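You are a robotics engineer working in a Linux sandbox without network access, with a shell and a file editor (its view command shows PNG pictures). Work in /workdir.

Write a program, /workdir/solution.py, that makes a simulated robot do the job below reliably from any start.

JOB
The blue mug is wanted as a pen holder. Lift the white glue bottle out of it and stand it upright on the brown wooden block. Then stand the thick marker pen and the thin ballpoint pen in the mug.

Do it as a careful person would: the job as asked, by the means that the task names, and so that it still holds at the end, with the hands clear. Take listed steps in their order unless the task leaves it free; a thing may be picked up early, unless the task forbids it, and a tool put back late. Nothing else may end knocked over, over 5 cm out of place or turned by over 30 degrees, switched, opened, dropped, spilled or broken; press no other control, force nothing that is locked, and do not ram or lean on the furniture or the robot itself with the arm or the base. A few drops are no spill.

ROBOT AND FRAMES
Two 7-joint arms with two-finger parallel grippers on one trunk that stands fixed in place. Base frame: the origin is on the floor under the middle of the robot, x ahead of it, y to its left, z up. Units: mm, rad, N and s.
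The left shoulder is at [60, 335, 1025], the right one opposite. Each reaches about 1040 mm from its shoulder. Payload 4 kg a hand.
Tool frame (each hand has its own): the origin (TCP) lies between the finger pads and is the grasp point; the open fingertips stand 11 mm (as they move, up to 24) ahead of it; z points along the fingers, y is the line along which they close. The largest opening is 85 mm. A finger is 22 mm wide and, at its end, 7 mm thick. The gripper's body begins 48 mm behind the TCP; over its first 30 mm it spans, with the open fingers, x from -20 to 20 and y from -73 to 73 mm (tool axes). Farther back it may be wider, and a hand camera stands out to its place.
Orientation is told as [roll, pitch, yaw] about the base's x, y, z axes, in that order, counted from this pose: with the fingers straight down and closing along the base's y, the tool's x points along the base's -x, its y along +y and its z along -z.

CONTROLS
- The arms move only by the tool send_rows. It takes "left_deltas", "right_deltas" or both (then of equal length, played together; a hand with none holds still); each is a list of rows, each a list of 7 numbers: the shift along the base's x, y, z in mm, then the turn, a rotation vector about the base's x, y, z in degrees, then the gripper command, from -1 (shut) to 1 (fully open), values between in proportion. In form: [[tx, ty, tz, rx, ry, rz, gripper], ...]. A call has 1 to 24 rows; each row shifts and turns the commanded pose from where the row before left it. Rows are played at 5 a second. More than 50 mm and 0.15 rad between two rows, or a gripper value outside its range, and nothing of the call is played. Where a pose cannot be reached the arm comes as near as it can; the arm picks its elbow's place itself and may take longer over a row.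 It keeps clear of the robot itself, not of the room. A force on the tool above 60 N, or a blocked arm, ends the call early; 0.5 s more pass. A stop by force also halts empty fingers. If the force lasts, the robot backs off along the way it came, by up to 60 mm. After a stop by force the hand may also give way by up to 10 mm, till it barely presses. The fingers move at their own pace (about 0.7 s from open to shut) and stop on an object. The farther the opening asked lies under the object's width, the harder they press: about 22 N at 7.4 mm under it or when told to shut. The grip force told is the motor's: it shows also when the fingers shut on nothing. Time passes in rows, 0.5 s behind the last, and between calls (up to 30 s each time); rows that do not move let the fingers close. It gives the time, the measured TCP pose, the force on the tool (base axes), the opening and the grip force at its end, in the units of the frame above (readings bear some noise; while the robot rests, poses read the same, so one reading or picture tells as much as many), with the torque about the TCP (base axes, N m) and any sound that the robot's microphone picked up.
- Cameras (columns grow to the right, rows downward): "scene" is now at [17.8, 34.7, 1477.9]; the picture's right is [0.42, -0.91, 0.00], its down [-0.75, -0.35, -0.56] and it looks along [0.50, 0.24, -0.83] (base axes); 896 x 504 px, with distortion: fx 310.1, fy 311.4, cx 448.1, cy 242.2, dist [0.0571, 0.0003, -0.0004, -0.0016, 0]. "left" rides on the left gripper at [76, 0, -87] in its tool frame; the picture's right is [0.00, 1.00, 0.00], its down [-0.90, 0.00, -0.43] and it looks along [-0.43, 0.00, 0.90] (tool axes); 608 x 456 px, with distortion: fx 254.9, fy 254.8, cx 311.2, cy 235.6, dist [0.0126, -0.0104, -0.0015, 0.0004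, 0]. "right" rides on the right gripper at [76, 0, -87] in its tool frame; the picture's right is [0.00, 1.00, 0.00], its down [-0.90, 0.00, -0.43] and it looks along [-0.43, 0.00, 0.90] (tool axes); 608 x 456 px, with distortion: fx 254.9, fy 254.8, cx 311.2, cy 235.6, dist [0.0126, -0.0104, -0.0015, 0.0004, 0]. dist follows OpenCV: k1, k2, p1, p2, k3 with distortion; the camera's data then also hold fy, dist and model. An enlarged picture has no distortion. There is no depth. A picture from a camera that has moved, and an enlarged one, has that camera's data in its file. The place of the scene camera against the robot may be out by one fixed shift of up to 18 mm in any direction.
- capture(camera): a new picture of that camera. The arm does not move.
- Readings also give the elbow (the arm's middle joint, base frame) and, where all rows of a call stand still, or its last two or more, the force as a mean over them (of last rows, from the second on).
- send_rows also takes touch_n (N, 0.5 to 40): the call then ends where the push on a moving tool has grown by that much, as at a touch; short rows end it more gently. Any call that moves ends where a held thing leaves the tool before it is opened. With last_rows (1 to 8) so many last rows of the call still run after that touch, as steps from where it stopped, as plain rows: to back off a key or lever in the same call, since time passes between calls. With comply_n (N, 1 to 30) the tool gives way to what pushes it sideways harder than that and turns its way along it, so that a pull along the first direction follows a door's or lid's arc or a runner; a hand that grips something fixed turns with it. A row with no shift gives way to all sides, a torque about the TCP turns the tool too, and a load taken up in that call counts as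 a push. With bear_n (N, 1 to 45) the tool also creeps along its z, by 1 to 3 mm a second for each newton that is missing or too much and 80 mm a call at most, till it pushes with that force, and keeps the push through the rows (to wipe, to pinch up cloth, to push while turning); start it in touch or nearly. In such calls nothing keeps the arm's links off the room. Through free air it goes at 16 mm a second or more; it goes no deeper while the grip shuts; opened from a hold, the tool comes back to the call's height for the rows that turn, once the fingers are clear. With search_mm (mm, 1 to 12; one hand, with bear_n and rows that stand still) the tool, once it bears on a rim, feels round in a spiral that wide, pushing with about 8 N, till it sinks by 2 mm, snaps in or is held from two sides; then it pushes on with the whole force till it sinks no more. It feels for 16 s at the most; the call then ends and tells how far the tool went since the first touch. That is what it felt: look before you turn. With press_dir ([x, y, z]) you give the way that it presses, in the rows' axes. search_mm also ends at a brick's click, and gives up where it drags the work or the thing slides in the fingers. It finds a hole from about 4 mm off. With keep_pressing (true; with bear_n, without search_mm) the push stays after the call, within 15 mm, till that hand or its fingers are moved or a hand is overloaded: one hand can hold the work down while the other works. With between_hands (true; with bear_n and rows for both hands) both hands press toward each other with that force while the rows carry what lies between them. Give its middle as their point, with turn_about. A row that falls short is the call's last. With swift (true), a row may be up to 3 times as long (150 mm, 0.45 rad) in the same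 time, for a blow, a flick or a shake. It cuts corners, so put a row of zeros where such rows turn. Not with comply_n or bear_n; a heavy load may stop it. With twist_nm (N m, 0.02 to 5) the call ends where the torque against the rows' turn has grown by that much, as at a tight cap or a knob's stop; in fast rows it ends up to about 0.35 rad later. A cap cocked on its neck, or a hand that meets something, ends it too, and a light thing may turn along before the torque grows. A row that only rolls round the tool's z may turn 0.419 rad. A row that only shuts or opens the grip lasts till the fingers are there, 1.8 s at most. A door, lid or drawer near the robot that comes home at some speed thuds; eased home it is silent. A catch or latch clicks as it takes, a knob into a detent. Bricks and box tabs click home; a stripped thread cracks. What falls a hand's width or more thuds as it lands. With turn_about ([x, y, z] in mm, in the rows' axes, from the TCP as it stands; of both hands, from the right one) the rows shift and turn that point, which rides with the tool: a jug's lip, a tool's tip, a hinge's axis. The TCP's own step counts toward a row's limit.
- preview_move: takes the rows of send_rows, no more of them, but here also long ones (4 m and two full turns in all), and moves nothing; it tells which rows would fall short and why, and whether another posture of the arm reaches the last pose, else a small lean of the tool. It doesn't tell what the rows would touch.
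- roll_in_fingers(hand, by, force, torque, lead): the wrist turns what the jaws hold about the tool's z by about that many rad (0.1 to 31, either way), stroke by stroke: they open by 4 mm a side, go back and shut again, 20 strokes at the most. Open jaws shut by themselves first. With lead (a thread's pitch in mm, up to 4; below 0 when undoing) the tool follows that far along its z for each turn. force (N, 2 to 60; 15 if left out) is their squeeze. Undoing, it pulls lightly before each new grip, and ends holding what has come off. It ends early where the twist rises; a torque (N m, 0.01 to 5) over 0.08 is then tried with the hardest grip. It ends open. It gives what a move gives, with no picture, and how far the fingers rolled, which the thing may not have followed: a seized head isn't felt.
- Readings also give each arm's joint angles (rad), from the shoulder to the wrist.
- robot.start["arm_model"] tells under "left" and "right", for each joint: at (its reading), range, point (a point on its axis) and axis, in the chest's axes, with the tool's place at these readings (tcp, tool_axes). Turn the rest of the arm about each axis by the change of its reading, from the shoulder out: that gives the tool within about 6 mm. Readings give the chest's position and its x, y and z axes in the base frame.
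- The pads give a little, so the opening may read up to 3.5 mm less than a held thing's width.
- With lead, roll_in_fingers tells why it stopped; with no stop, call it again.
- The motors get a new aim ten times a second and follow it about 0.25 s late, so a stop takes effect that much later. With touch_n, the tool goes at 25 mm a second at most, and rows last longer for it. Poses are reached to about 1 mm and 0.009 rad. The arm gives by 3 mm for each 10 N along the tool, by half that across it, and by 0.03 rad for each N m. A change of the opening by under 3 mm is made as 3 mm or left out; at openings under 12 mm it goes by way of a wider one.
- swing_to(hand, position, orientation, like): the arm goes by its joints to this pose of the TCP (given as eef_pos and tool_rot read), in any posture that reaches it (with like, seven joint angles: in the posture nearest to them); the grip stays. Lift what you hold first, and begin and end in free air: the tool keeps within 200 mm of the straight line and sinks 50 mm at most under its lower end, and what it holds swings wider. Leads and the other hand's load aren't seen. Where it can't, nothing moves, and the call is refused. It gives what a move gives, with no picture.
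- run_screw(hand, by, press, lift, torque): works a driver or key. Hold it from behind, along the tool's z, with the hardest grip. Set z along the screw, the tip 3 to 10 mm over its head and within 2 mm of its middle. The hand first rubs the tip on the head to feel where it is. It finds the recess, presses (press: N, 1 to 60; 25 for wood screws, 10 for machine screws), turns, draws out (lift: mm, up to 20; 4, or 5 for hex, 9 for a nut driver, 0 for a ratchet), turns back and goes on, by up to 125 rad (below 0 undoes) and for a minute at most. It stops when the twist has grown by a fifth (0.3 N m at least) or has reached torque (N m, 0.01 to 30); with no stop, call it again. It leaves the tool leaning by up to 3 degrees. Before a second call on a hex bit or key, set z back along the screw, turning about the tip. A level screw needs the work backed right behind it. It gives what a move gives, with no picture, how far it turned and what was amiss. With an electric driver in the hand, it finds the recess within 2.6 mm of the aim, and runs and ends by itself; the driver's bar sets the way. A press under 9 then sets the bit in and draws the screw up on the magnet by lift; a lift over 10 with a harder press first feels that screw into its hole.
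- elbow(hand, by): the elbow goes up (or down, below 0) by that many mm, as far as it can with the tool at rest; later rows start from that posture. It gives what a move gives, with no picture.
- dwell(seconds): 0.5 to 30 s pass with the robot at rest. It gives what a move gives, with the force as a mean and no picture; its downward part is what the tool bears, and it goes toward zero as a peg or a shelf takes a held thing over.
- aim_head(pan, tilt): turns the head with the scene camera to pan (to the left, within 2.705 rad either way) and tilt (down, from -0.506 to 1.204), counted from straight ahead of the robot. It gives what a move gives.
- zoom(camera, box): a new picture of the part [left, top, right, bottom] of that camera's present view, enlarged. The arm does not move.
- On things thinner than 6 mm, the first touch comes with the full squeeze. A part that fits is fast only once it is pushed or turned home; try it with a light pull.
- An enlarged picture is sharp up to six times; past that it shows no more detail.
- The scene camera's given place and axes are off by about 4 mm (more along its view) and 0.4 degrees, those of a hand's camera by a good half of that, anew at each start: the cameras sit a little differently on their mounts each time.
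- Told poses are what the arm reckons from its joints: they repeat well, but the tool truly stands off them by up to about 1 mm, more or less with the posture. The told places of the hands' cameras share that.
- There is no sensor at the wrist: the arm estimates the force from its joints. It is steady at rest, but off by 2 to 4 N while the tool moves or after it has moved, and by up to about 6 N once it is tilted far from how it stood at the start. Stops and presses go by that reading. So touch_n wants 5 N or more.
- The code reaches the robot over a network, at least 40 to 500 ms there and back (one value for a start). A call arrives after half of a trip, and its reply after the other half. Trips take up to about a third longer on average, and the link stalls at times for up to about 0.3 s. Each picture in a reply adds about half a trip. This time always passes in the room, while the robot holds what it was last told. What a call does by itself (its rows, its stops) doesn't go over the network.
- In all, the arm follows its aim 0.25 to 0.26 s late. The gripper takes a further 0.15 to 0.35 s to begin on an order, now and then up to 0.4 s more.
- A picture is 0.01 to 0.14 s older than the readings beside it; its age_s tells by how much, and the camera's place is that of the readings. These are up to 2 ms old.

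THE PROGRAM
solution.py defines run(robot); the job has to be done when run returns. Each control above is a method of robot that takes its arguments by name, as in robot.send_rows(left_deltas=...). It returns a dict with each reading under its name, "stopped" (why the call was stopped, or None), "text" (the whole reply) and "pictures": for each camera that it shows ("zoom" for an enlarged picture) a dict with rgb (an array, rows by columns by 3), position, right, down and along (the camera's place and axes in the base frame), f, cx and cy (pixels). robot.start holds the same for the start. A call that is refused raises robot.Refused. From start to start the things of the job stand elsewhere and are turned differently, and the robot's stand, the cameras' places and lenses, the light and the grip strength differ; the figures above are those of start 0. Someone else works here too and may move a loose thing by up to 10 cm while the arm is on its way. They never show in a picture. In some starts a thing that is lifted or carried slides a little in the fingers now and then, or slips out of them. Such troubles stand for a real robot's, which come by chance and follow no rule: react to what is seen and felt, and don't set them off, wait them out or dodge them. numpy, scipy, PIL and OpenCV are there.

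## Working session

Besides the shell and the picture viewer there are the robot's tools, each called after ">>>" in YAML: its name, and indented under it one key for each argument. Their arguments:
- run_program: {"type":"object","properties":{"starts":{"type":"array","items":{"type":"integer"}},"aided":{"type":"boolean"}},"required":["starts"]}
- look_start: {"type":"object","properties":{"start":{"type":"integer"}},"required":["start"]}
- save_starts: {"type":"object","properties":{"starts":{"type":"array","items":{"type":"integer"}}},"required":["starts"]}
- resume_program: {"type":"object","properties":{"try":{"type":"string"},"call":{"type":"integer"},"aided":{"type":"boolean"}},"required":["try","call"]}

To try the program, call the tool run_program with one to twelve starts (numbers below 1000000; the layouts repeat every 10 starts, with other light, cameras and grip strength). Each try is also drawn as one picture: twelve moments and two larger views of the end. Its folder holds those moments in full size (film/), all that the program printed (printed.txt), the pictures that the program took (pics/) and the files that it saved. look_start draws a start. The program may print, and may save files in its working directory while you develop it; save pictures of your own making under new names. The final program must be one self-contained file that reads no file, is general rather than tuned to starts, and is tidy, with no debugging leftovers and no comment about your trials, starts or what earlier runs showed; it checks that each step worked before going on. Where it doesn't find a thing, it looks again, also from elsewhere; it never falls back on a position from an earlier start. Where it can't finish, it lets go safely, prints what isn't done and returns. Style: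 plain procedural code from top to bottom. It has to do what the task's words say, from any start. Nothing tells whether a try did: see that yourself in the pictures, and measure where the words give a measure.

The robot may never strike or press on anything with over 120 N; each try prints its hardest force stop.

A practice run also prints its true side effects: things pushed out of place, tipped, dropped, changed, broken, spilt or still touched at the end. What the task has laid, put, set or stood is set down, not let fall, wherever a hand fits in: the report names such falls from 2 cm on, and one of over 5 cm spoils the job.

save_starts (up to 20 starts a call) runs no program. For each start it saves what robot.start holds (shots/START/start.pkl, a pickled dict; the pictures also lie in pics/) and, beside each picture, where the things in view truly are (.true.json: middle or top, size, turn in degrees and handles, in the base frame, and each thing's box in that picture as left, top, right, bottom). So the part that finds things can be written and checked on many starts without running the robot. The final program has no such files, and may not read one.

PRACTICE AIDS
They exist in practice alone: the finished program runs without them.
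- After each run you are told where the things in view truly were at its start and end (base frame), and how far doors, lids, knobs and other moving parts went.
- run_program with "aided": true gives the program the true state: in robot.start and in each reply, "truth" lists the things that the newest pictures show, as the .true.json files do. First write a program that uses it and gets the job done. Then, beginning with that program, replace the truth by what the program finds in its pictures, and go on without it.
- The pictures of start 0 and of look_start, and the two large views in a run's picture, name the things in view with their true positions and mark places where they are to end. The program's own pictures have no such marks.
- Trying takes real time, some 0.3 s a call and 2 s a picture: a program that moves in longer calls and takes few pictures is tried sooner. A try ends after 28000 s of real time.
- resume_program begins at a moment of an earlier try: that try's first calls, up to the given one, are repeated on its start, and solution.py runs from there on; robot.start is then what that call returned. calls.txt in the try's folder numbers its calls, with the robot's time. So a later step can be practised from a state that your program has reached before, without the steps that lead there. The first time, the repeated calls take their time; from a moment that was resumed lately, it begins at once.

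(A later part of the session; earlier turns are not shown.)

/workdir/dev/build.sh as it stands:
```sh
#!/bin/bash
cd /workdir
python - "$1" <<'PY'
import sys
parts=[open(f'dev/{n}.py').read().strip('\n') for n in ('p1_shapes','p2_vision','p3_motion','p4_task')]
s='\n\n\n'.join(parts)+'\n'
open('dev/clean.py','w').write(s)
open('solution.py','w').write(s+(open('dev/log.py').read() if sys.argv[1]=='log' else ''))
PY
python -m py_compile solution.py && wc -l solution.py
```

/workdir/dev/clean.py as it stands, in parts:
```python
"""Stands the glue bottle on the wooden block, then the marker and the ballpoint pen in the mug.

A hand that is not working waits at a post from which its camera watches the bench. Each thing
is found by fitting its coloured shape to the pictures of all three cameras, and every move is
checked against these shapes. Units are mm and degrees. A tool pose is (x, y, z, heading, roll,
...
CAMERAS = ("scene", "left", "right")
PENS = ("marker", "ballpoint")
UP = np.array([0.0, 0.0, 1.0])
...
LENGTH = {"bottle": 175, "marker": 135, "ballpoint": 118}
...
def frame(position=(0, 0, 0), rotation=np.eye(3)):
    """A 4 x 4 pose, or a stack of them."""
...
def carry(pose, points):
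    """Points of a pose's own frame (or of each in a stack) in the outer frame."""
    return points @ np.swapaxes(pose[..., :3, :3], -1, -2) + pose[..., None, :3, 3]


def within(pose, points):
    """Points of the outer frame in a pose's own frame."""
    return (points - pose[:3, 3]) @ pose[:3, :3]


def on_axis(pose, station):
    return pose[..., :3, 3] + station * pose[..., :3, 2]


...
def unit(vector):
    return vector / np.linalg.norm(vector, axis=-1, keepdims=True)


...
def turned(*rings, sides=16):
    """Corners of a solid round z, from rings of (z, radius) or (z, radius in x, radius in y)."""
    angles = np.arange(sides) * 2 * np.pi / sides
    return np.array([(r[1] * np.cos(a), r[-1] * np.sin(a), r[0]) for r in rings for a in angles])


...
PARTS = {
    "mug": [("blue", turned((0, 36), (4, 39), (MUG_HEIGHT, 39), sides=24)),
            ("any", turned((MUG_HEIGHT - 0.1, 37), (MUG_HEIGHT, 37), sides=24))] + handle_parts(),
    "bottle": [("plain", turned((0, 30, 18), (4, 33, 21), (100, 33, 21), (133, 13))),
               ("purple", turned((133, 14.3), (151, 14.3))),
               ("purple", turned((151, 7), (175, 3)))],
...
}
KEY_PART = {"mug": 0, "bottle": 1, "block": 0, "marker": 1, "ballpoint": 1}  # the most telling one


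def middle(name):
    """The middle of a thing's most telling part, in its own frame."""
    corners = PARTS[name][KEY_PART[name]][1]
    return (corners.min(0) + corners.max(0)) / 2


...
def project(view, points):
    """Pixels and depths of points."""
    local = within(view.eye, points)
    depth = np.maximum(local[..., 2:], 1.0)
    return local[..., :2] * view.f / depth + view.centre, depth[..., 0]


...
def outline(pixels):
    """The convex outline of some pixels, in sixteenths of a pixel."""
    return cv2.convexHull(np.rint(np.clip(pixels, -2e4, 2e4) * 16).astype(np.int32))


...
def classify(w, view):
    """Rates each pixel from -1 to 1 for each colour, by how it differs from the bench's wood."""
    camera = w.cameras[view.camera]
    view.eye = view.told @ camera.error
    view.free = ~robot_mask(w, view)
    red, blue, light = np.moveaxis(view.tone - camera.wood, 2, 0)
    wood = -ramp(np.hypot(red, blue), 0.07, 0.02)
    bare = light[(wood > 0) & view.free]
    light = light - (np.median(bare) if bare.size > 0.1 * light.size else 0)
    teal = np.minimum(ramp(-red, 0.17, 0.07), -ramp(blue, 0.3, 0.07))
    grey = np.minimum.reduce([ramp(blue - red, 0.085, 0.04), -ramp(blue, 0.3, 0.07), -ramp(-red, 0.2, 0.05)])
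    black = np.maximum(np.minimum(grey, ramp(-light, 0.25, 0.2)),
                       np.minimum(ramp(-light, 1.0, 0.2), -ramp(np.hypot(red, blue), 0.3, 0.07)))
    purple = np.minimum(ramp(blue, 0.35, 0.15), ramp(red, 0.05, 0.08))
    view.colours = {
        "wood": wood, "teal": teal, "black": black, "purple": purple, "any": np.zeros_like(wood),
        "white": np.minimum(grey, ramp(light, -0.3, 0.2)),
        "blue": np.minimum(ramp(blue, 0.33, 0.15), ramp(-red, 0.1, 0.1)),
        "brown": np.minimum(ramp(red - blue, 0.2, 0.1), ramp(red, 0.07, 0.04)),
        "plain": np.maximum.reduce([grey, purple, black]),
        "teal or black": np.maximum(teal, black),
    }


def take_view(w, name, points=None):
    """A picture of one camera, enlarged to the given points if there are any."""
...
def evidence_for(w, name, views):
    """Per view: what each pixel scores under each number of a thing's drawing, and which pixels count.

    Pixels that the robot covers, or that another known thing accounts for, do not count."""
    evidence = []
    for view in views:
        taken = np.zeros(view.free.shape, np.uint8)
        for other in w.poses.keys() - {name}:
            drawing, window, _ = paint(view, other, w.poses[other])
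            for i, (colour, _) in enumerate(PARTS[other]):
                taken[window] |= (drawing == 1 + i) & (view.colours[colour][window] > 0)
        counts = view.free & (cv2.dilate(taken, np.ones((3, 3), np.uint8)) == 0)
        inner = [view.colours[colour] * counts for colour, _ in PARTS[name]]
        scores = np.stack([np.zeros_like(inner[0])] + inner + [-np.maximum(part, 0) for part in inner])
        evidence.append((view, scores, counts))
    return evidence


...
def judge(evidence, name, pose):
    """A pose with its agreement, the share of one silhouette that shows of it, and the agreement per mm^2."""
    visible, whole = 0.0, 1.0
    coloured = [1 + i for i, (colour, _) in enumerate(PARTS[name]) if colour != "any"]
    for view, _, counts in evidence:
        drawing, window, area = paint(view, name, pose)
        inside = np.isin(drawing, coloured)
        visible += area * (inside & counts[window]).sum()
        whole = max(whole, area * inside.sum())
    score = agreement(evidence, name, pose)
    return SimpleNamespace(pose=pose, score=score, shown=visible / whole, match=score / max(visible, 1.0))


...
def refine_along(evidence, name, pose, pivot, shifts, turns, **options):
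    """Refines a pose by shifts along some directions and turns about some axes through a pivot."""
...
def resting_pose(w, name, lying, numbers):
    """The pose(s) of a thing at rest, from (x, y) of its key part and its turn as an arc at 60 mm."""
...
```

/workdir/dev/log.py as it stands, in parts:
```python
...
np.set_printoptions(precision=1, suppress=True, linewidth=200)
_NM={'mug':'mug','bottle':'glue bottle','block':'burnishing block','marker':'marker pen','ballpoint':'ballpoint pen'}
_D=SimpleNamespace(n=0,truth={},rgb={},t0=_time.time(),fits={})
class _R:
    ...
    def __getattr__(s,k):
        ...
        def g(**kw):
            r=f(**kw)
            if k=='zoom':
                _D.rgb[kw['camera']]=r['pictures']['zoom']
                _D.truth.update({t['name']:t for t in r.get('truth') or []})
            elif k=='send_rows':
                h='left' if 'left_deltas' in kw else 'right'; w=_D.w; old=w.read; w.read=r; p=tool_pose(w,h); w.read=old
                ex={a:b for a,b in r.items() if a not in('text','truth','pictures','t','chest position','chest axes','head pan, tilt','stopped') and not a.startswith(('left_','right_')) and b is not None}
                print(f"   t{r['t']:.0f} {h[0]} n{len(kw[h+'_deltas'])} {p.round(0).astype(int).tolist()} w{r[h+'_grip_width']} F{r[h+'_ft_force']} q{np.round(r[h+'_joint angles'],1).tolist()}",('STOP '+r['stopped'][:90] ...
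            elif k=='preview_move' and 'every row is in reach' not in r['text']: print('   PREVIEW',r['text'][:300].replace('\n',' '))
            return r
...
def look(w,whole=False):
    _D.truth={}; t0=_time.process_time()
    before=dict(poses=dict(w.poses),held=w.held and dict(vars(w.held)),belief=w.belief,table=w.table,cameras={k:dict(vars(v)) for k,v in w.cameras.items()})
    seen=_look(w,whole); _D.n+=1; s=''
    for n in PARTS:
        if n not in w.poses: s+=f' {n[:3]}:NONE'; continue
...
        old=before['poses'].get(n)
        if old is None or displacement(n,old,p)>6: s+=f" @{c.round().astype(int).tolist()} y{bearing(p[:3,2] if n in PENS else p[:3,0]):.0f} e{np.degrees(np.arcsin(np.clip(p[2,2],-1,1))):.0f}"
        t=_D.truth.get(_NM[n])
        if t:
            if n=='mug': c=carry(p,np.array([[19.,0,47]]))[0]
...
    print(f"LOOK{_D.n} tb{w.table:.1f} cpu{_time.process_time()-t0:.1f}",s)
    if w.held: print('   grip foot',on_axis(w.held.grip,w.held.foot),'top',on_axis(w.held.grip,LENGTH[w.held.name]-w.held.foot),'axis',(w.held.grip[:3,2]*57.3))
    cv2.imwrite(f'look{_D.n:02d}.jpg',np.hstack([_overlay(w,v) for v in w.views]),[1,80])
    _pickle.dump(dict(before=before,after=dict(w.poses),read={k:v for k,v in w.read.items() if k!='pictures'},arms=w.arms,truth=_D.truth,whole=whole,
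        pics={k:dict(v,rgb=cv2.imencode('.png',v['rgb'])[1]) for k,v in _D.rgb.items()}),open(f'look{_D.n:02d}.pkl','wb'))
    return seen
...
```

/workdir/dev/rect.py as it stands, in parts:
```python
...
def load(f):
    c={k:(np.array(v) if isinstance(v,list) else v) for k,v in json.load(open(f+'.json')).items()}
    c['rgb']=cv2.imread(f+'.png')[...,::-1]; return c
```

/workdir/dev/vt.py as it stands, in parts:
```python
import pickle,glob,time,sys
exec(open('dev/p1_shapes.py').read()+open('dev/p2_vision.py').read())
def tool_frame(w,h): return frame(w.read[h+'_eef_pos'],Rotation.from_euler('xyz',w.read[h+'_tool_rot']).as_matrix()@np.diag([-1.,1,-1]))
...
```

```bash
cd /workdir && sed -i "s/and not a.startswith(('left_','right_'))/and not a.startswith(('left_','right_','left joints','right joints','stopped'))/; s/r\['stopped'\]\[:90\]/r['stopped'][:75]/" dev/log.py; sed -e "s/{\"[lr][a-z]* joints allow[^]]*\]//" runs/011_start40/printed.txt | cut -c1-300 | head -70
```

```text
   t7 l n22 [480, 340, 1081, -50, 0, 55] w85.2 F[-0.8, 0.8, -2.1] q[-0.8, 0.2, -0.2, 2.0, -1.0, 1.2, 2.1]  }
   t13 r n22 [480, -340, 1080, 50, 0, 55] w85.2 F[-1.5, 2.1, -0.5] q[-0.2, 0.2, 0.6, 2.0, -1.1, 1.3, 2.1]  }
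LOOK1 tb768.3 cpu2.5  | mug m0.75 s2.8 d[-4,-3,3] | bot m0.66 s1.7 @[765, 120, 864] y90 e90 d[-5,0,5] | blo m0.76 s2.8 @[828, -59, 768] y96 e90 d[-6,0,3] | mar m0.59 s2.9 @[593, -39, 777] y-114 e0 d[-1,-1,3] | bal m0.27 s2.8 @[666, -40, 773] y-89 e0 d[-4,0,4]
CLOSE_IN {'bottle'} None
  plan right cost0.59 goal[760, 117, 920, 33, 0, 70] ('right', 0)  cpu0.3
   t24 r n19 [759, 115, 990, 33, 0, 70] w85.2 F[-0.6, 1.0, -0.9] q[0.3, 0.9, -0.4, 1.5, -0.3, -0.4, 0.6]  }
LOOK2 tb768.1 cpu1.4  | mug m0.80 s1.9 d[-5,-3,3] | bot m0.70 s1.2 d[-2,0,5] | blo m0.88 s0.8 d[-5,1,3] | mar m0.64 s1.9 d[-3,-1,3] | bal m0.63 s1.7 d[-6,0,4]
  plan right cost0.60 goal[764, 117, 920, 33, 0, 70] ('right', 0)  cpu0.0
   t28 r n1 [764, 117, 991, 33, 0, 70] w85.2 F[-1.4, 1.6, -1.4] q[0.3, 0.9, -0.4, 1.5, -0.3, -0.4, 0.6]  }
   t30 r n11 [764, 117, 940, 33, 0, 70] w85.2 F[-0.3, 0.7, -0.9] q[0.3, 1.0, -0.4, 1.5, -0.2, -0.5, 0.6]  }
   t35 r n20 [764, 117, 920, 33, 0, 70] w85.2 F[0.1, -0.7, 0.9] q[0.3, 1.0, -0.4, 1.5, -0.2, -0.5, 0.6]  }
   t37 r n1 [764, 117, 921, 33, 0, 70] w29.3 F[0.1, -0.7, 1.2] q[0.3, 1.0, -0.4, 1.5, -0.2, -0.5, 0.6]  }
   t40 r n15 [764, 117, 1019, 33, 0, 70] w0.0 F[-1.1, 1.6, -2.9] q[0.4, 0.8, -0.4, 1.4, -0.4, -0.3, 0.6] STOP stopped in row 14 (right hand): the held thing left the tool; the commanded pose is now th , 'stopped in row 14 (right hand)': 'the held thing left the tool; the commanded pose is now the me
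The bottle has left the fingers.
   t45 r n19 [480, -340, 1079, 50, 0, 55] w0.0 F[-1.1, -0.1, 0.0] q[-0.5, 0.2, 0.2, 2.0, -1.1, 1.2, 2.1]  }
   t47 r n1 [480, -340, 1079, 50, 0, 55] w85.2 F[-1.2, -0.1, 0.1] q[-0.5, 0.2, 0.2, 2.0, -1.1, 1.2, 2.1]  }
LOOK3 tb769.2 cpu1.4  | mug m0.75 s2.8 d[-4,-3,4] | bot m0.70 s1.6 @[765, 119, 863] y89 e90 d[-5,-1,4] | blo m0.78 s2.8 d[-5,2,4] | mar m0.61 s2.9 d[-3,-2,4] | bal UNSEEN m0.20 s2.8 d[-6,0,4]
LOOK4 tb769.9 cpu1.3  | mug m0.75 s2.8 d[-5,-4,5] | bot m0.70 s1.7 d[-5,-1,4] | blo m0.79 s2.9 d[-6,0,5] | mar m0.60 s2.9 d[-3,-2,5] | bal UNSEEN m0.16 s2.8 d[-6,0,4]
   t55 l n10 [660, 131, 1090, -25, 0, 25] w85.2 F[-0.3, 0.0, 0.1] q[0.5, 0.5, 0.3, 1.2, -0.2, 1.1, 0.3]  }
LOOK5 tb764.2 cpu2.4  | mug m0.67 s2.2 @[771, 117, 764] y-93 e90 d[0,-4,-1] | bot m0.64 s1.5 d[-5,-3,4] | blo m0.82 s2.6 @[833, -60, 764] y95 e90 d[-1,-1,-1] | mar m0.61 s2.8 @[594, -41, 773] y-114 e0 d[0,-3,-1] | bal UNSEEN m-0.02 s2.8 d[-6,0,4]
   t61 l n10 [481, 339, 1080, -50, 0, 55] w85.2 F[0.8, 1.5, -2.0] q[-0.8, 0.2, -0.2, 2.0, -1.0, 1.2, 2.1]  }
   t65 r n10 [661, -131, 1091, 25, 0, 25] w85.2 F[-0.2, 0.4, -1.1] q[0.5, 0.5, 0.4, 1.2, -0.3, 1.1, 0.3]  }
LOOK6 tb764.5 cpu1.4  | mug m0.69 s2.5 d[0,-3,0] | bot m0.62 s1.7 d[-1,-1,4] | blo m0.82 s2.6 d[0,-1,0] | mar m0.64 s2.9 d[2,-1,0] | bal m0.34 s2.8 @[670, -41, 769] y-90 e0 d[0,-1,0]
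   t70 r n10 [480, -339, 1078, 50, 0, 55] w85.2 F[-1.0, 0.8, 0.6] q[-0.6, 0.2, 0.0, 2.0, -1.1, 1.2, 2.1]  }
CLOSE_IN {'bottle'} None
  plan right cost0.59 goal[764, 116, 918, 33, 0, 70] ('right', 0)  cpu0.3
   t76 r n19 [765, 116, 990, 33, 0, 70] w85.2 F[-0.3, -0.3, -2.8] q[0.4, 0.9, -0.3, 1.5, -0.3, -0.4, 0.5]  }
LOOK7 tb764.3 cpu1.0  | mug m0.79 s1.9 d[-1,-2,-1] | bot m0.70 s1.2 d[1,0,4] | blo m0.88 s0.8 d[0,-2,-1] | mar m0.68 s1.9 d[0,-2,-1] | bal m0.66 s1.7 d[-1,-1,0]
  plan right cost0.60 goal[766, 117, 918, 33, 0, 70] ('right', 0)  cpu0.0
   t79 r n1 [767, 117, 988, 33, 0, 70] w85.2 F[-1.2, 0.5, -2.3] q[0.4, 0.9, -0.3, 1.5, -0.2, -0.4, 0.5]  }
   t82 r n11 [766, 117, 937, 33, 0, 70] w85.2 F[0.7, -0.4, -0.3] q[0.4, 1.0, -0.3, 1.5, -0.2, -0.5, 0.4]  }
   t87 r n20 [766, 117, 918, 33, 0, 70] w85.2 F[-1.7, 0.0, 1.5] q[0.4, 1.0, -0.3, 1.5, -0.2, -0.6, 0.4]  }
   t88 r n1 [766, 117, 918, 33, 0, 70] w29.3 F[-1.6, 0.4, 1.5] q[0.4, 1.0, -0.3, 1.5, -0.2, -0.5, 0.4]  }
   t92 r n15 [766, 118, 1030, 33, 0, 70] w29.3 F[0.0, -0.1, -4.7] q[0.4, 0.8, -0.3, 1.4, -0.3, -0.3, 0.5]  }
LOOK8 tb764.2 cpu1.2  | mug m0.73 s2.0 d[-1,-2,-1] | bot m0.64 s2.1 @[826, 143, 1036] y128 e-15 d[56,23,65] | blo m0.82 s1.2 d[-1,-1,-1] | mar m0.67 s1.9 d[0,-2,-1] | bal m0.61 s1.7 d[-1,-1,0]
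   grip foot [ 77.1   1.4 129.6] top [-22.1  21.5 -13.2] axis [-32.5   6.6 -46.7]
CLOSE_IN {'block'} bottle
  NO PLAN
CLOSE_IN set() bottle
  plan right cost1.33 goal[713, -95, 910, 140, 0, -35]  [ 120.7    0.     0.    -3.3 -101.1   -8. ] cpu0.4
   t100 r n24 [633, -80, 1028, 108, 0, -3] w29.3 F[1.0, 2.3, -2.0] q[0.3, 0.9, -0.4, 0.6, 0.4, 1.7, 1.3]  }
   t103 r n10 [713, -95, 1037, 140, 0, -35] w29.3 F[3.6, 1.7, -3.6] q[0.5, 0.8, -0.3, 0.8, 0.8, 1.4, 1.7]  }
LOOK9 tb765.2 cpu1.2  | mug m0.75 s2.0 d[0,-1,0] | bot m0.72 s1.8 @[678, -131, 945] y-52 e-19 d[-80,3,-90] | blo m0.85 s2.4 d[1,1,0] | mar m0.68 s1.9 d[2,-1,0] | bal m0.58 s1.7 d[-1,0,1]
   grip foot [  90.6 -104.2   13.6] top [ 21.6   3.9 132.7] axis [-22.6  35.4  39. ]
  NO PLAN
   t111 r n24 [713, -95, 989, 140, 0, -35] w28.8 F[2.2, -0.8, -0.8] q[0.5, 0.9, -0.3, 0.9, 0.8, 1.3, 1.6]  }
   t116 r n24 [713, -95, 941, 140, 0, -35] w28.8 F[3.8, 0.6, -0.9] q[0.5, 0.9, -0.3, 1.0, 0.9, 1.2, 1.5]  }
   t122 r n24 [713, -94, 894, 140, 0, -35] w28.8 F[2.7, -1.0, 0.2] q[0.5, 0.9, -0.2, 1.1, 0.9, 1.1, 1.4]  }
   t127 r n24 [713, -96, 846, 140, 0, -35] w28.8 F[1.4, 0.1, -2.3] q[0.5, 1.0, -0.2, 1.1, 0.9, 1.1, 1.4]  }
   t132 r n24 [713, -94, 799, 140, 0, -35] w28.8 F[2.9, -1.1, 0.1] q[0.5, 1.1, -0.2, 1.1, 0.9, 1.0, 1.3]  }
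   t134 r n17 [715, -95, 793, 140, 0, -35] w28.8 F[3.7, 0.5, 0.9] q[0.5, 1.1, -0.2, 1.1, 0.9, 1.0, 1.3] STOP stopped in row 7 (right hand): the force on the tool changed by as much as was asked; the  , 'stopped in row 7 (right hand)': "the force on the tool changed by as much as was asked; the comma
   t136 r n1 [714, -96, 793, 140, 0, -35] w49.7 F[3.6, 1.4, 0.3] q[0.5, 1.1, -0.2, 1.1, 0.9, 1.0, 1.3]  }
   t141 r n24 [714, -95, 937, 140, 0, -35] w49.7 F[2.1, -0.3, -2.5] q[0.5, 0.9, -0.2, 1.0, 0.8, 1.2, 1.5]  }
   t145 r n17 [714, -96, 1038, 140, 0, -35] w49.7 F[3.9, -1.0, -2.0] q[0.5, 0.8, -0.3, 0.8, 0.8, 1.4, 1.7]  }
   t150 r n20 [480, -340, 1080, 50, 0, 55] w49.7 F[-1.9, -0.9, -1.3] q[-1.2, 0.2, -0.6, 2.0, -1.0, 1.1, 2.0]  }
   t151 r n1 [480, -340, 1080, 50, 0, 55] w85.2 F[-1.8, -0.9, -1.6] q[-1.2, 0.2, -0.6, 2.0, -1.0, 1.1, 2.0]  }
LOOK10 tb765.3 cpu1.1  | mug m0.78 s2.9 d[0,-1,0] | bot m0.70 s2.9 @[723, -198, 786] y122 e0 d[-39,-67,0] | blo m0.78 s2.8 d[0,1,0] | mar m0.72 s2.8 d[2,-1,0] | bal m0.68 s2.6 d[0,0,1]
CLOSE_IN {'bottle'} None
  NO PLAN
LOOK11 tb765.7 cpu0.8  | mug m0.78 s2.9 d[0,-1,1] | bot m0.70 s2.9 @[730, -198, 787] y122 e0 d[-32,-67,1] | blo m0.78 s2.9 d[0,2,1] | mar m0.72 s2.8 d[2,-1,1] | bal m0.66 s2.4 d[0,1,1]
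CLOSE_IN {'bottle'} None
  NO PLAN
LOOK12 tb765.8 cpu0.9  | mug m0.78 s2.9 d[1,-1,1] | bot m0.70 s2.9 d[-34,-63,1] | blo m0.78 s2.9 d[1,1,1] | mar m0.72 s2.8 d[2,-1,1] | bal m0.66 s2.5 d[0,0,1]
CLOSE_IN {'bottle'} None
  NO PLAN
LOOK13 tb765.5 cpu0.8  | mug m0.78 s2.9 d[1,0,0] | bot m0.70 s2.9 d[-34,-62,0] | blo m0.77 s2.9 d[0,1,0] | mar m0.71 s2.8 d[2,-1,0] | bal m0.65 s2.5 d[0,0,1]
CLOSE_IN {'bottle'} None
  NO PLAN
LOOK14 tb765.4 cpu0.9  | mug m0.79 s2.9 d[1,0,0] | bot m0.70 s2.9 d[-34,-64,0] | blo m0.77 s2.9 d[0,2,0] | mar m0.71 s2.8 d[2,0,0] | bal m0.66 s2.5 d[0,0,1]
Not done: the bottle to the block, the marker to the mug, the ballpoint to the mug
```

View /workdir/runs/011_start40/film.png

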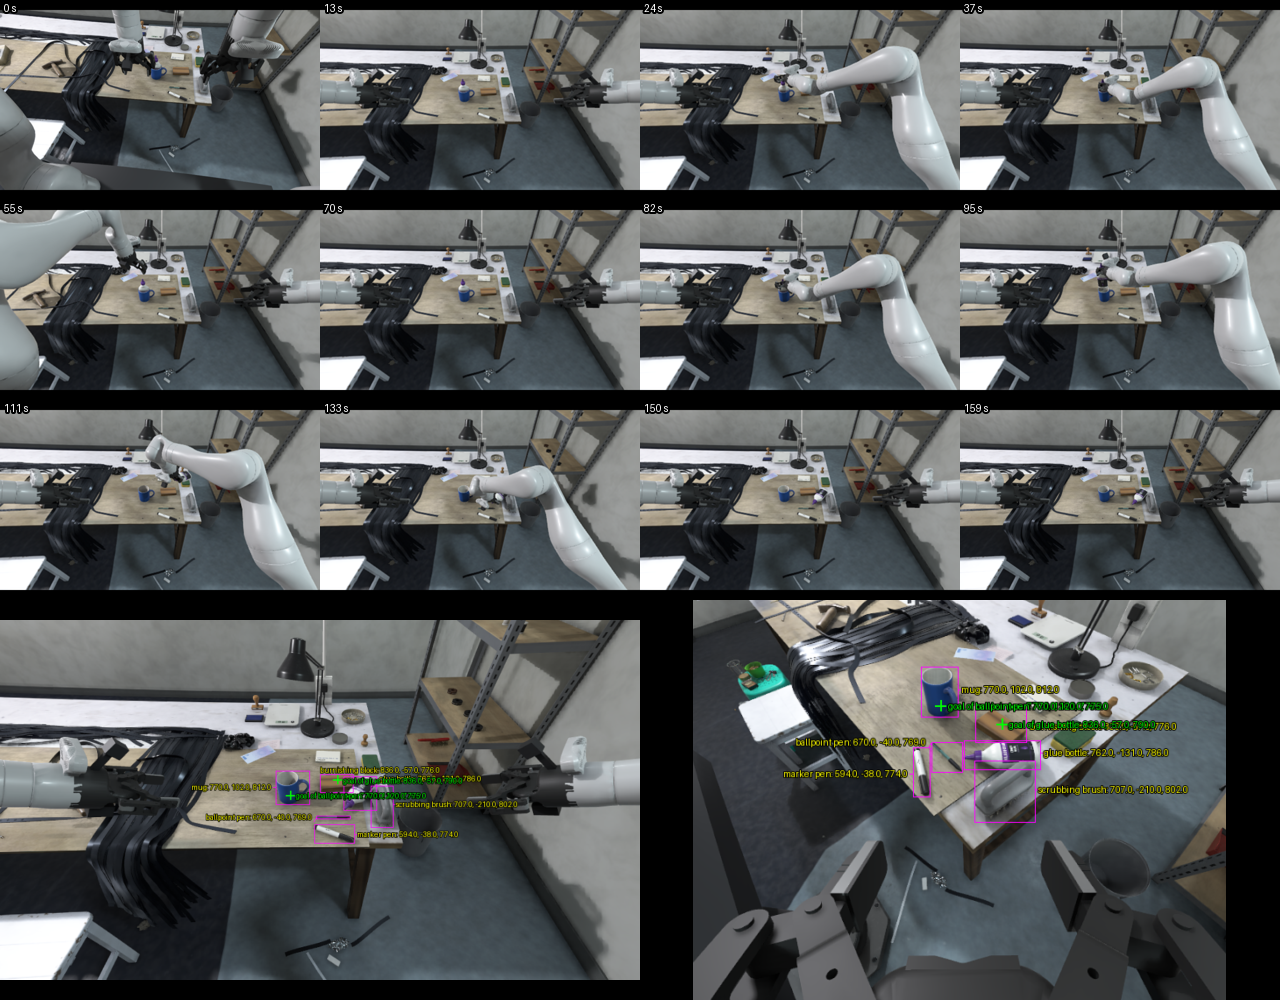

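```bash
cd /workdir && cat dev/mont.py; cd runs/011_start40; python ../../dev/mont.py ../../my/a.png 1 400 look04.jpg look08.jpg look10.jpg
```

```text
import sys,cv2,numpy as np
out,cols,h=sys.argv[1],int(sys.argv[2]),int(sys.argv[3])
ims=[cv2.imread(f) for f in sys.argv[4:]]
ims=[cv2.resize(i,(int(i.shape[1]*h/i.shape[0]),h),interpolation=cv2.INTER_AREA) for i in ims]
for i,f in zip(ims,sys.argv[4:]): cv2.putText(i,f.split('/')[-1][:-4],(4,14),0,0.45,(0,255,255),1)
rows=[np.hstack(ims[i:i+cols]) for i in range(0,len(ims),cols)]
W=max(r.shape[1] for r in rows)
cv2.imwrite(out,np.vstack([np.pad(r,((0,0),(0,W-r.shape[1]),(0,0))) for r in rows]))
```

View /workdir/my/a.png

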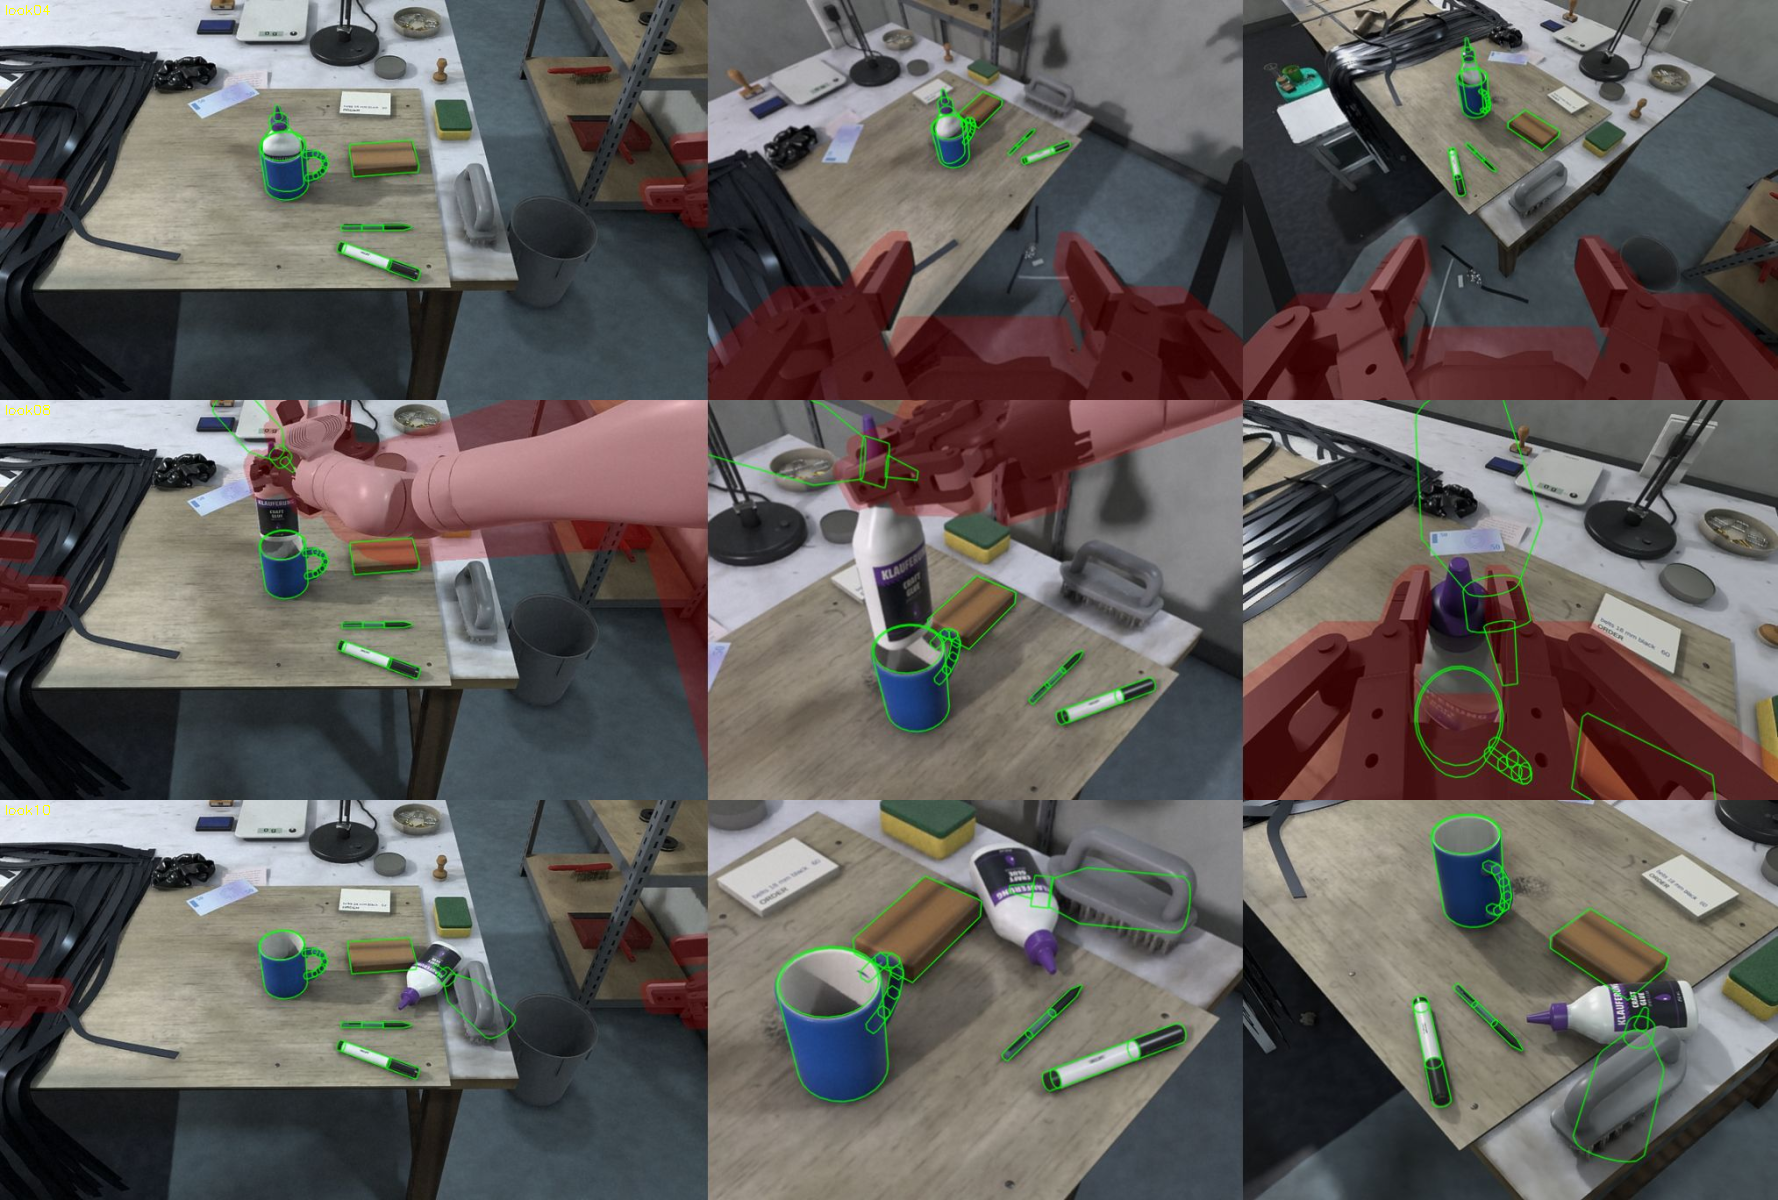

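```bash
cd /workdir && python - <<'EOF'
import pickle,cv2,numpy as np
ims=[]
for n,c in ((8,'left'),(9,'left'),(9,'right'),(9,'scene'),(10,'left'),(10,'right')):
    d=pickle.load(open(f'runs/011_start40/look{n:02d}.pkl','rb')); im=cv2.imdecode(d['pics'][c]['rgb'],1)[...,::-1]
    print(n,c,im.shape,d['truth'].get('glue bottle'))
    ims.append(cv2.resize(im,(608,456)) if c!='scene' else im[:456,144:752])
cv2.imwrite('my/a.png',np.vstack([np.hstack(ims[:3]),np.hstack(ims[3:])]))
EOF
```

```text
8 left (454, 608, 3) {'name': 'glue bottle', 'centre': [770.0, 120.0, 971.0], 'size': [66.0, 42.0, 175.0], 'yaw': -88.0, 'tilt': 0, 'foot_top_z': [883.0, 1059.0]}
9 left (454, 608, 3) {'name': 'glue bottle', 'centre': [758.0, -134.0, 1035.0], 'size': [66.0, 42.0, 175.0], 'yaw': 49.0, 'tilt': 90, 'foot_top_z': [1000.0, 1069.0]}
9 right (454, 608, 3) {'name': 'glue bottle', 'centre': [758.0, -134.0, 1035.0], 'size': [66.0, 42.0, 175.0], 'yaw': 49.0, 'tilt': 90, 'foot_top_z': [1000.0, 1069.0]}
9 scene (506, 896, 3) {'name': 'glue bottle', 'centre': [758.0, -134.0, 1035.0], 'size': [66.0, 42.0, 175.0], 'yaw': 49.0, 'tilt': 90, 'foot_top_z': [1000.0, 1069.0]}
10 left (454, 608, 3) {'name': 'glue bottle', 'centre': [762.0, -131.0, 786.0], 'size': [66.0, 42.0, 175.0], 'yaw': 54.0, 'tilt': 90, 'foot_top_z': [763.0, 808.0]}
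10 right (454, 608, 3) {'name': 'glue bottle', 'centre': [762.0, -131.0, 786.0], 'size': [66.0, 42.0, 175.0], 'yaw': 54.0, 'tilt': 90, 'foot_top_z': [763.0, 808.0]}
```

View /workdir/my/a.png

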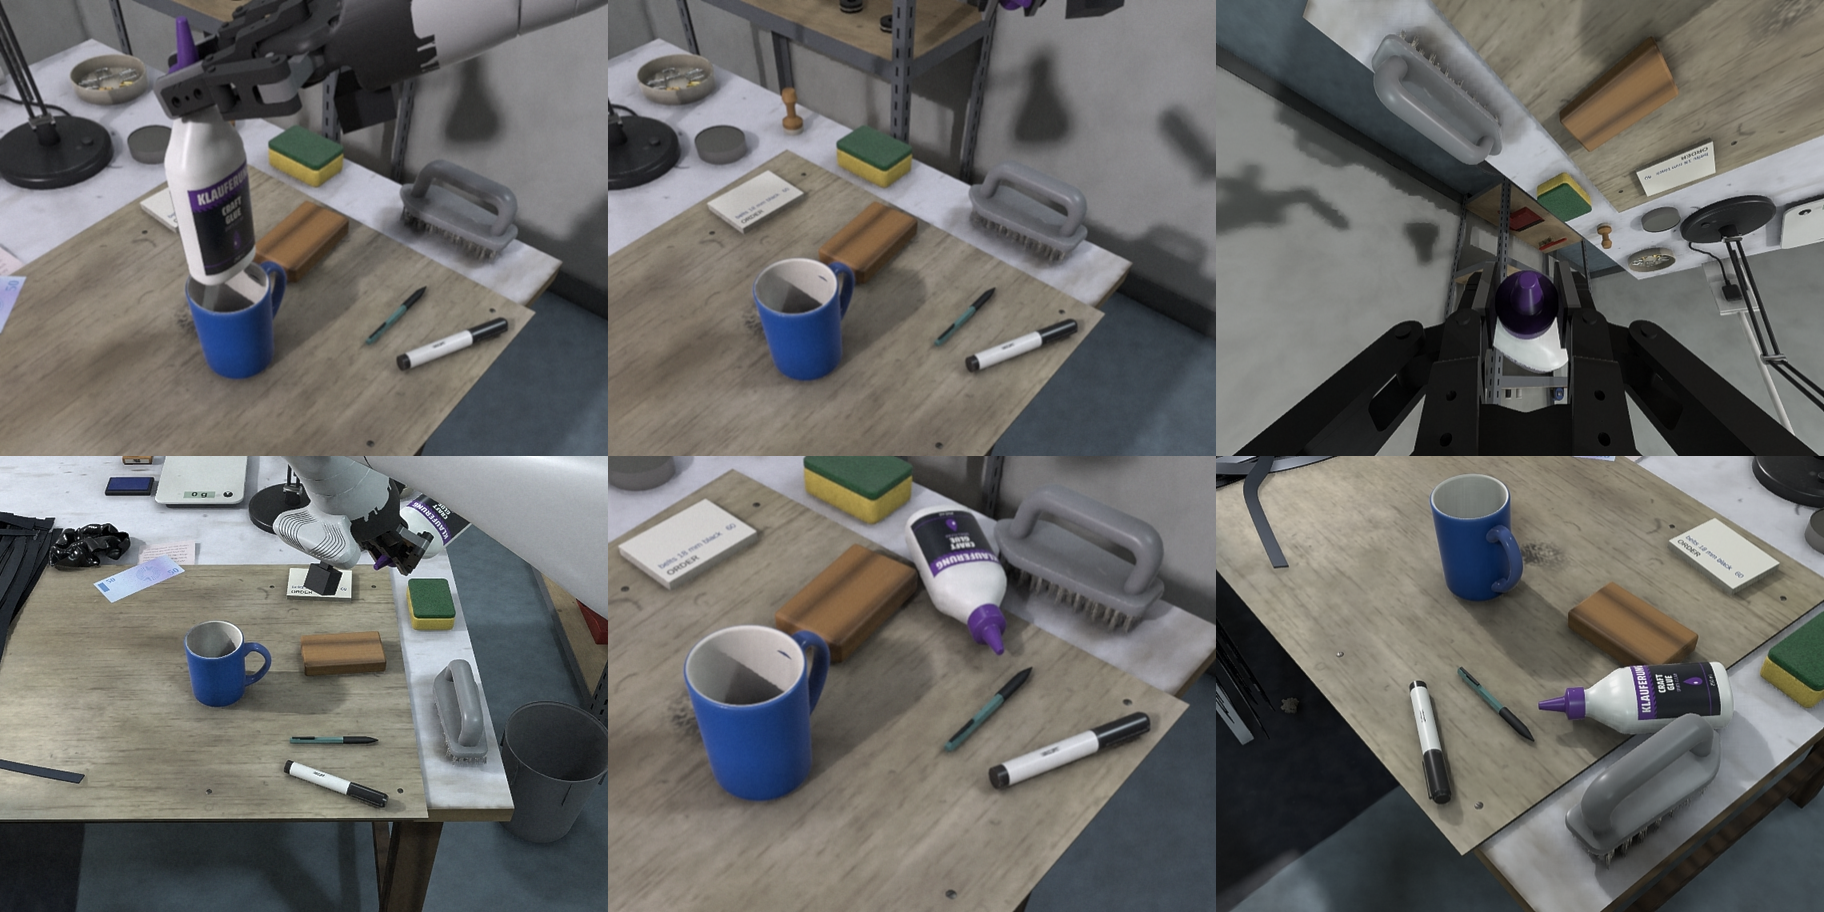

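```bash
cd /workdir && python - <<'EOF'
s=open('dev/p1_shapes.py').read()
s=s.replace('''    "bottle": [("plain", turned((0, 30, 18), (4, 33, 21), (100, 33, 21), (133, 13))),
''','''    "bottle": [("label", turned((0, 30, 18), (4, 33, 21), (92, 33, 21))),
               ("white", turned((92, 33, 21), (100, 33, 21), (133, 13))),
''')
s=s.replace('''KEY_PART = {"mug": 0, "bottle": 1,''','''KEY_PART = {"mug": 0, "bottle": 2,''')
s=s.replace('''  # the most telling one
''','''  # the most telling one
WEIGHT = {"purple": 3, "teal": 2, "label": 0.35, "any": 0}                   # of a colour, if not 1
''')
open('dev/p1_shapes.py','w').write(s)
s=open('dev/p2_vision.py').read()
s=s.replace('"plain": np.maximum','"label": np.maximum')
s=s.replace('''        inner = [view.colours[colour] * counts for''','''        inner = [WEIGHT.get(colour, 1) * view.colours[colour] * counts for''')
s=s.replace('''    coloured = [1 + i for i, (colour, _) in enumerate(PARTS[name]) if colour != "any"]
''','''    weights = np.array([0] + [WEIGHT.get(colour, 1) for colour, _ in PARTS[name]] + [0] * len(PARTS[name]))
''')
s=s.replace('''        inside = np.isin(drawing, coloured)
        visible += area * (inside & counts[window]).sum()
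        whole = max(whole, area * inside.sum())
''','''        visible += area * weights[drawing][counts[window]].sum()
        whole = max(whole, area * weights[drawing].sum())
''')
open('dev/p2_vision.py','w').write(s)
EOF
dev/build.sh log
cat > dev/rp.py <<'EOF'
import pickle,glob,time,sys,json,copy
exec(open('dev/clean.py').read())
np.set_printoptions(precision=1,suppress=True,linewidth=220)
NM={'mug':'mug','bottle':'glue bottle','block':'burnishing block','marker':'marker pen','ballpoint':'ballpoint pen'}
def load(f):
    d=pickle.load(open(f,'rb'))
    for p in d['pics'].values(): p['rgb']=cv2.imdecode(p['rgb'],1)
    b=d['before']
    w=SimpleNamespace(read=d['read'],arms=d['arms'],poses=dict(b['poses']),held=b['held'] and SimpleNamespace(**b['held']),belief=b['belief'],table=b['table'],
        cameras={k:SimpleNamespace(**v) for k,v in b['cameras'].items()})
    w.robot=SimpleNamespace(zoom=lambda camera,box:{'pictures':{'zoom':d['pics'][camera]}})
    return w,d
def true_pose(w,n,t):
    tb,w.table=w.table,765.; c=np.array(t['centre'][:2]); a=np.radians(t['yaw'])
    if n=='mug': c=c-18*np.array([np.cos(a),np.sin(a)])
    p=resting_pose(w,n,n in PENS,[*c,a*60]); w.table=tb
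    if n in PENS: p[:2,3]+=c-on_axis(p,LENGTH[n]/2)[:2]
    return p
def overlay(w,d,view):
    im=d['pics'][view.camera]['rgb'][...,::-1].copy(); im[~view.free]=im[~view.free]//4*3+np.uint8([0,0,50])
    for n,p in w.poses.items():
        for _,c in PARTS[n]:
            px,dd=project(view,carry(p,c))
            if dd.min()>15: cv2.polylines(im,[outline(px)],True,(0,255,0),1,cv2.LINE_AA,shift=4)
    return cv2.resize(im,(int(im.shape[1]*456/im.shape[0]),456))
def report(w,d,seen):
    s=''
    for n in PARTS:
        if n not in w.poses: s+=f' | {n[:3]} NONE'; continue
        p=w.poses[n]; fit=judge(evidence_for(w,n,w.views),n,p); c=on_axis(p,LENGTH[n]/2) if n in LENGTH else p[:3,3]
        s+=f" | {n[:3]}{'' if n in seen else ' UNSEEN'} m{fit.match:.2f} s{fit.shown:.1f}"
        t=d['truth'].get(NM[n])
        if t:
            if n=='mug': c=carry(p,np.array([[18.,0,47]]))[0]
            if n=='block': c=c+11*UP
            s+=f" d{(c-t['centre']).round().astype(int).tolist()}".replace(', ',',')
    return f'tb{w.table:.1f}'+s
EOF
cat > dev/cal.py <<'EOF'
exec(open('dev/rp.py').read())
rays=[]
for k in (1,2,3,4,5,6,7,10):
    w,d=load(f'runs/011_start40/look{k:02d}.pkl')
    w2,_=load('runs/011_start40/look14.pkl'); w.cameras=w2.cameras; w.poses={}
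    for n in PARTS:
        if NM[n] in d['truth'] and not (k==10 and n=='bottle'): w.poses[n]=true_pose(w,n,d['truth'][NM[n]])
    views=[take_view(w,c) for c in CAMERAS]
    for n in w.poses:
        c=carry(w.poses[n],middle(n)[None])[0]
        for ev in evidence_for(w,n,views):
            v=ev[0]; fit=refine_along([ev],n,w.poses[n],c,v.eye[:3,:2].T,[],steps=(8,4,2,1,.5,.25))
            if fit.shown>0.5: rays.append((k,n,v.camera,v.told,c,unit(within(v.eye,carry(fit.pose,middle(n)[None])[0])),fit.match))
def res(x,R):
    E=frame(x[:3],Rotation.from_rotvec(x[3:],degrees=True).as_matrix()); o=[]
    for k,n,cam,told,c,ray,m in R:
        p=within(told@E,c); o.append((ray*np.linalg.norm(p)-p)[:2])
    return np.array(o)
for cam in CAMERAS:
    R=[r for r in rays if r[2]==cam]
    x=least_squares(lambda x:np.r_[res(x,R).ravel(),x[:3]/20,x[3:]],np.zeros(6),loss='soft_l1').x; print(cam,x.round(2).tolist(),'est',w.belief[0][6*CAMERAS.index(cam):][:6].round(2).tolist())
    e=res(x,R)
    for n in PARTS: print('  ',n[:5],' '.join(f"{r[0]}:({a[0]:.1f},{a[1]:.1f})m{r[6]:.1f}" for r,a in zip(R,e) if r[1]==n))
for k in (1,2,3,4,5,6): print(k,load(f'runs/011_start40/look{k:02d}.pkl')[0].belief[0].round(2).tolist())
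EOF
python dev/cal.py
```

```text
1197 solution.py
scene [-12.05, -5.95, -1.08, 0.16, 0.39, 0.2] est [-6.79, -5.3, 3.34, 0.21, 0.06, 0.08]
   mug 1:(1.0,-1.2)m0.8 2:(-0.5,-0.2)m0.8 3:(0.3,-1.2)m0.8 4:(0.5,-1.2)m0.8 5:(0.0,0.0)m0.8 6:(-0.2,-0.2)m0.8 7:(0.8,-0.5)m0.8 10:(-0.5,-0.2)m0.7
   bottl 1:(-0.4,0.9)m0.8 3:(-0.4,0.1)m0.8 4:(-0.4,0.1)m0.8 5:(-0.4,0.6)m0.8 6:(-0.6,0.1)m0.6
   block 1:(0.2,-0.2)m0.8 3:(-0.3,0.3)m0.8 4:(-0.3,0.3)m0.8 5:(0.5,0.1)m0.8 6:(0.5,0.1)m0.8 10:(0.0,0.0)m0.8
   marke 1:(1.4,-0.2)m0.8 2:(0.4,-0.5)m0.7 3:(0.2,-0.9)m0.8 4:(0.4,-0.5)m0.8 5:(0.7,-0.5)m0.8 6:(0.4,-0.5)m0.8 7:(1.4,0.0)m0.7 10:(0.9,-0.5)m0.8
   ballp 1:(-0.8,1.1)m0.7 2:(-1.1,0.4)m0.6 3:(-1.3,0.9)m0.6 4:(-1.3,0.4)m0.6 5:(-0.8,0.2)m0.6 6:(-0.8,0.9)m0.7 7:(0.2,0.9)m0.7 10:(0.2,0.9)m0.7
left [-1.26, -0.17, -0.29, -0.07, -0.09, 0.18] est [-1.49, 0.61, -0.44, -0.0, 0.0, -0.31]
   mug 1:(-0.2,-2.6)m0.8 2:(0.9,-0.1)m0.9 3:(-0.2,-2.6)m0.8 4:(-0.2,-2.4)m0.8 5:(0.2,-0.2)m-0.0 6:(-0.3,-2.1)m0.7 7:(0.6,-0.1)m0.8 10:(1.1,0.1)m0.8
   bottl 1:(0.0,0.3)m0.7 2:(0.5,0.9)m0.8 3:(-0.2,0.3)m0.7 4:(0.0,0.3)m0.7 5:(-0.5,0.2)m0.7 6:(-1.7,0.2)m0.6 7:(0.2,0.7)m0.8
   block 1:(-2.3,-0.3)m0.8 2:(0.9,-0.1)m0.9 3:(-1.6,-0.3)m0.8 4:(-2.3,-0.3)m0.8 5:(-0.2,-1.6)m0.8 6:(-1.6,-0.3)m0.8 7:(-0.1,0.3)m0.9 10:(1.9,-0.3)m0.8
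   marke 1:(0.2,-0.8)m0.6 2:(-0.2,0.6)m0.6 3:(-0.3,-0.8)m0.6 4:(0.2,-0.8)m0.6 5:(3.8,-1.1)m0.7 6:(-0.8,-0.9)m0.6 7:(-0.0,0.1)m0.6 10:(-0.2,0.3)m0.7
   ballp 1:(0.2,1.5)m0.1 2:(2.3,0.9)m0.7 3:(-0.6,1.2)m0.1 4:(-0.6,1.2)m0.1 5:(-2.2,1.6)m0.4 6:(1.3,0.6)m0.1 7:(2.1,0.7)m0.8 10:(2.1,0.9)m0.8
right [2.23, 1.8, 0.37, -0.05, 0.09, 0.19] est [0.53, -0.97, 0.84, -0.3, 0.42, -0.08]
   mug 1:(-0.4,-2.3)m0.8 3:(1.1,-2.4)m0.7 4:(1.1,-2.4)m0.7 5:(1.1,-2.2)m0.7 6:(-2.2,-0.5)m0.5 10:(0.9,-0.0)m0.8
   bottl 1:(-0.2,0.7)m0.6 2:(0.2,0.1)m0.7 3:(-0.7,0.6)m0.6 4:(-0.7,0.6)m0.6 5:(-0.6,-0.3)m0.6 6:(0.5,-0.5)m0.6 7:(0.2,-0.1)m0.7
   block 1:(-0.0,0.2)m0.8 3:(-1.8,-0.5)m0.9 4:(-1.8,-0.5)m0.9 5:(-1.7,-0.3)m0.9 6:(0.4,-0.4)m0.9 10:(0.5,0.7)m0.7
   marke 1:(0.5,-0.8)m0.5 3:(0.7,1.1)m0.5 4:(0.7,1.1)m0.5 5:(0.5,-0.1)m0.5 6:(-1.5,-2.7)m0.6 10:(1.2,0.6)m0.7
   ballp 1:(-0.3,0.9)m0.2 3:(0.4,1.6)m0.2 4:(0.4,1.6)m0.2 5:(-1.6,0.7)m0.1 6:(-0.8,-0.3)m0.3 10:(0.2,1.2)m0.7
1 [-3.7, -6.57, -0.57, 0.14, -0.08, 0.01, -0.0, -0.11, -0.03, 0.02, -0.0, 0.0, -0.11, 0.32, 0.15, -0.06, -0.02, -0.02, 769.98]
2 [-5.39, -6.46, 7.04, 0.07, 0.03, 0.23, 0.62, -0.09, -0.82, -0.04, 0.19, -0.19, 0.27, 0.22, 0.73, -0.22, 0.09, 0.01, 768.34]
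3 [-6.05, -5.9, 4.61, 0.08, 0.04, 0.23, 0.51, -0.22, -0.66, -0.06, 0.18, -0.21, 0.16, 0.25, 0.67, -0.22, 0.07, -0.0, 768.07]
4 [-4.52, -5.24, 5.03, 0.15, -0.01, 0.16, 0.53, -0.29, -0.51, 0.02, 0.28, -0.17, -0.01, 0.04, 0.62, -0.21, 0.09, -0.06, 769.23]
5 [-2.88, -5.26, 5.88, 0.16, -0.08, 0.15, 0.53, -0.28, -0.36, 0.08, 0.34, -0.18, -0.14, -0.12, 0.51, -0.22, 0.11, -0.06, 769.89]
6 [-3.8, -3.79, 4.42, 0.21, 0.01, 0.15, -0.7, 0.87, 0.28, 0.0, 0.16, -0.24, 1.07, 0.56, 0.8, -0.39, 0.37, -0.04, 764.23]
```

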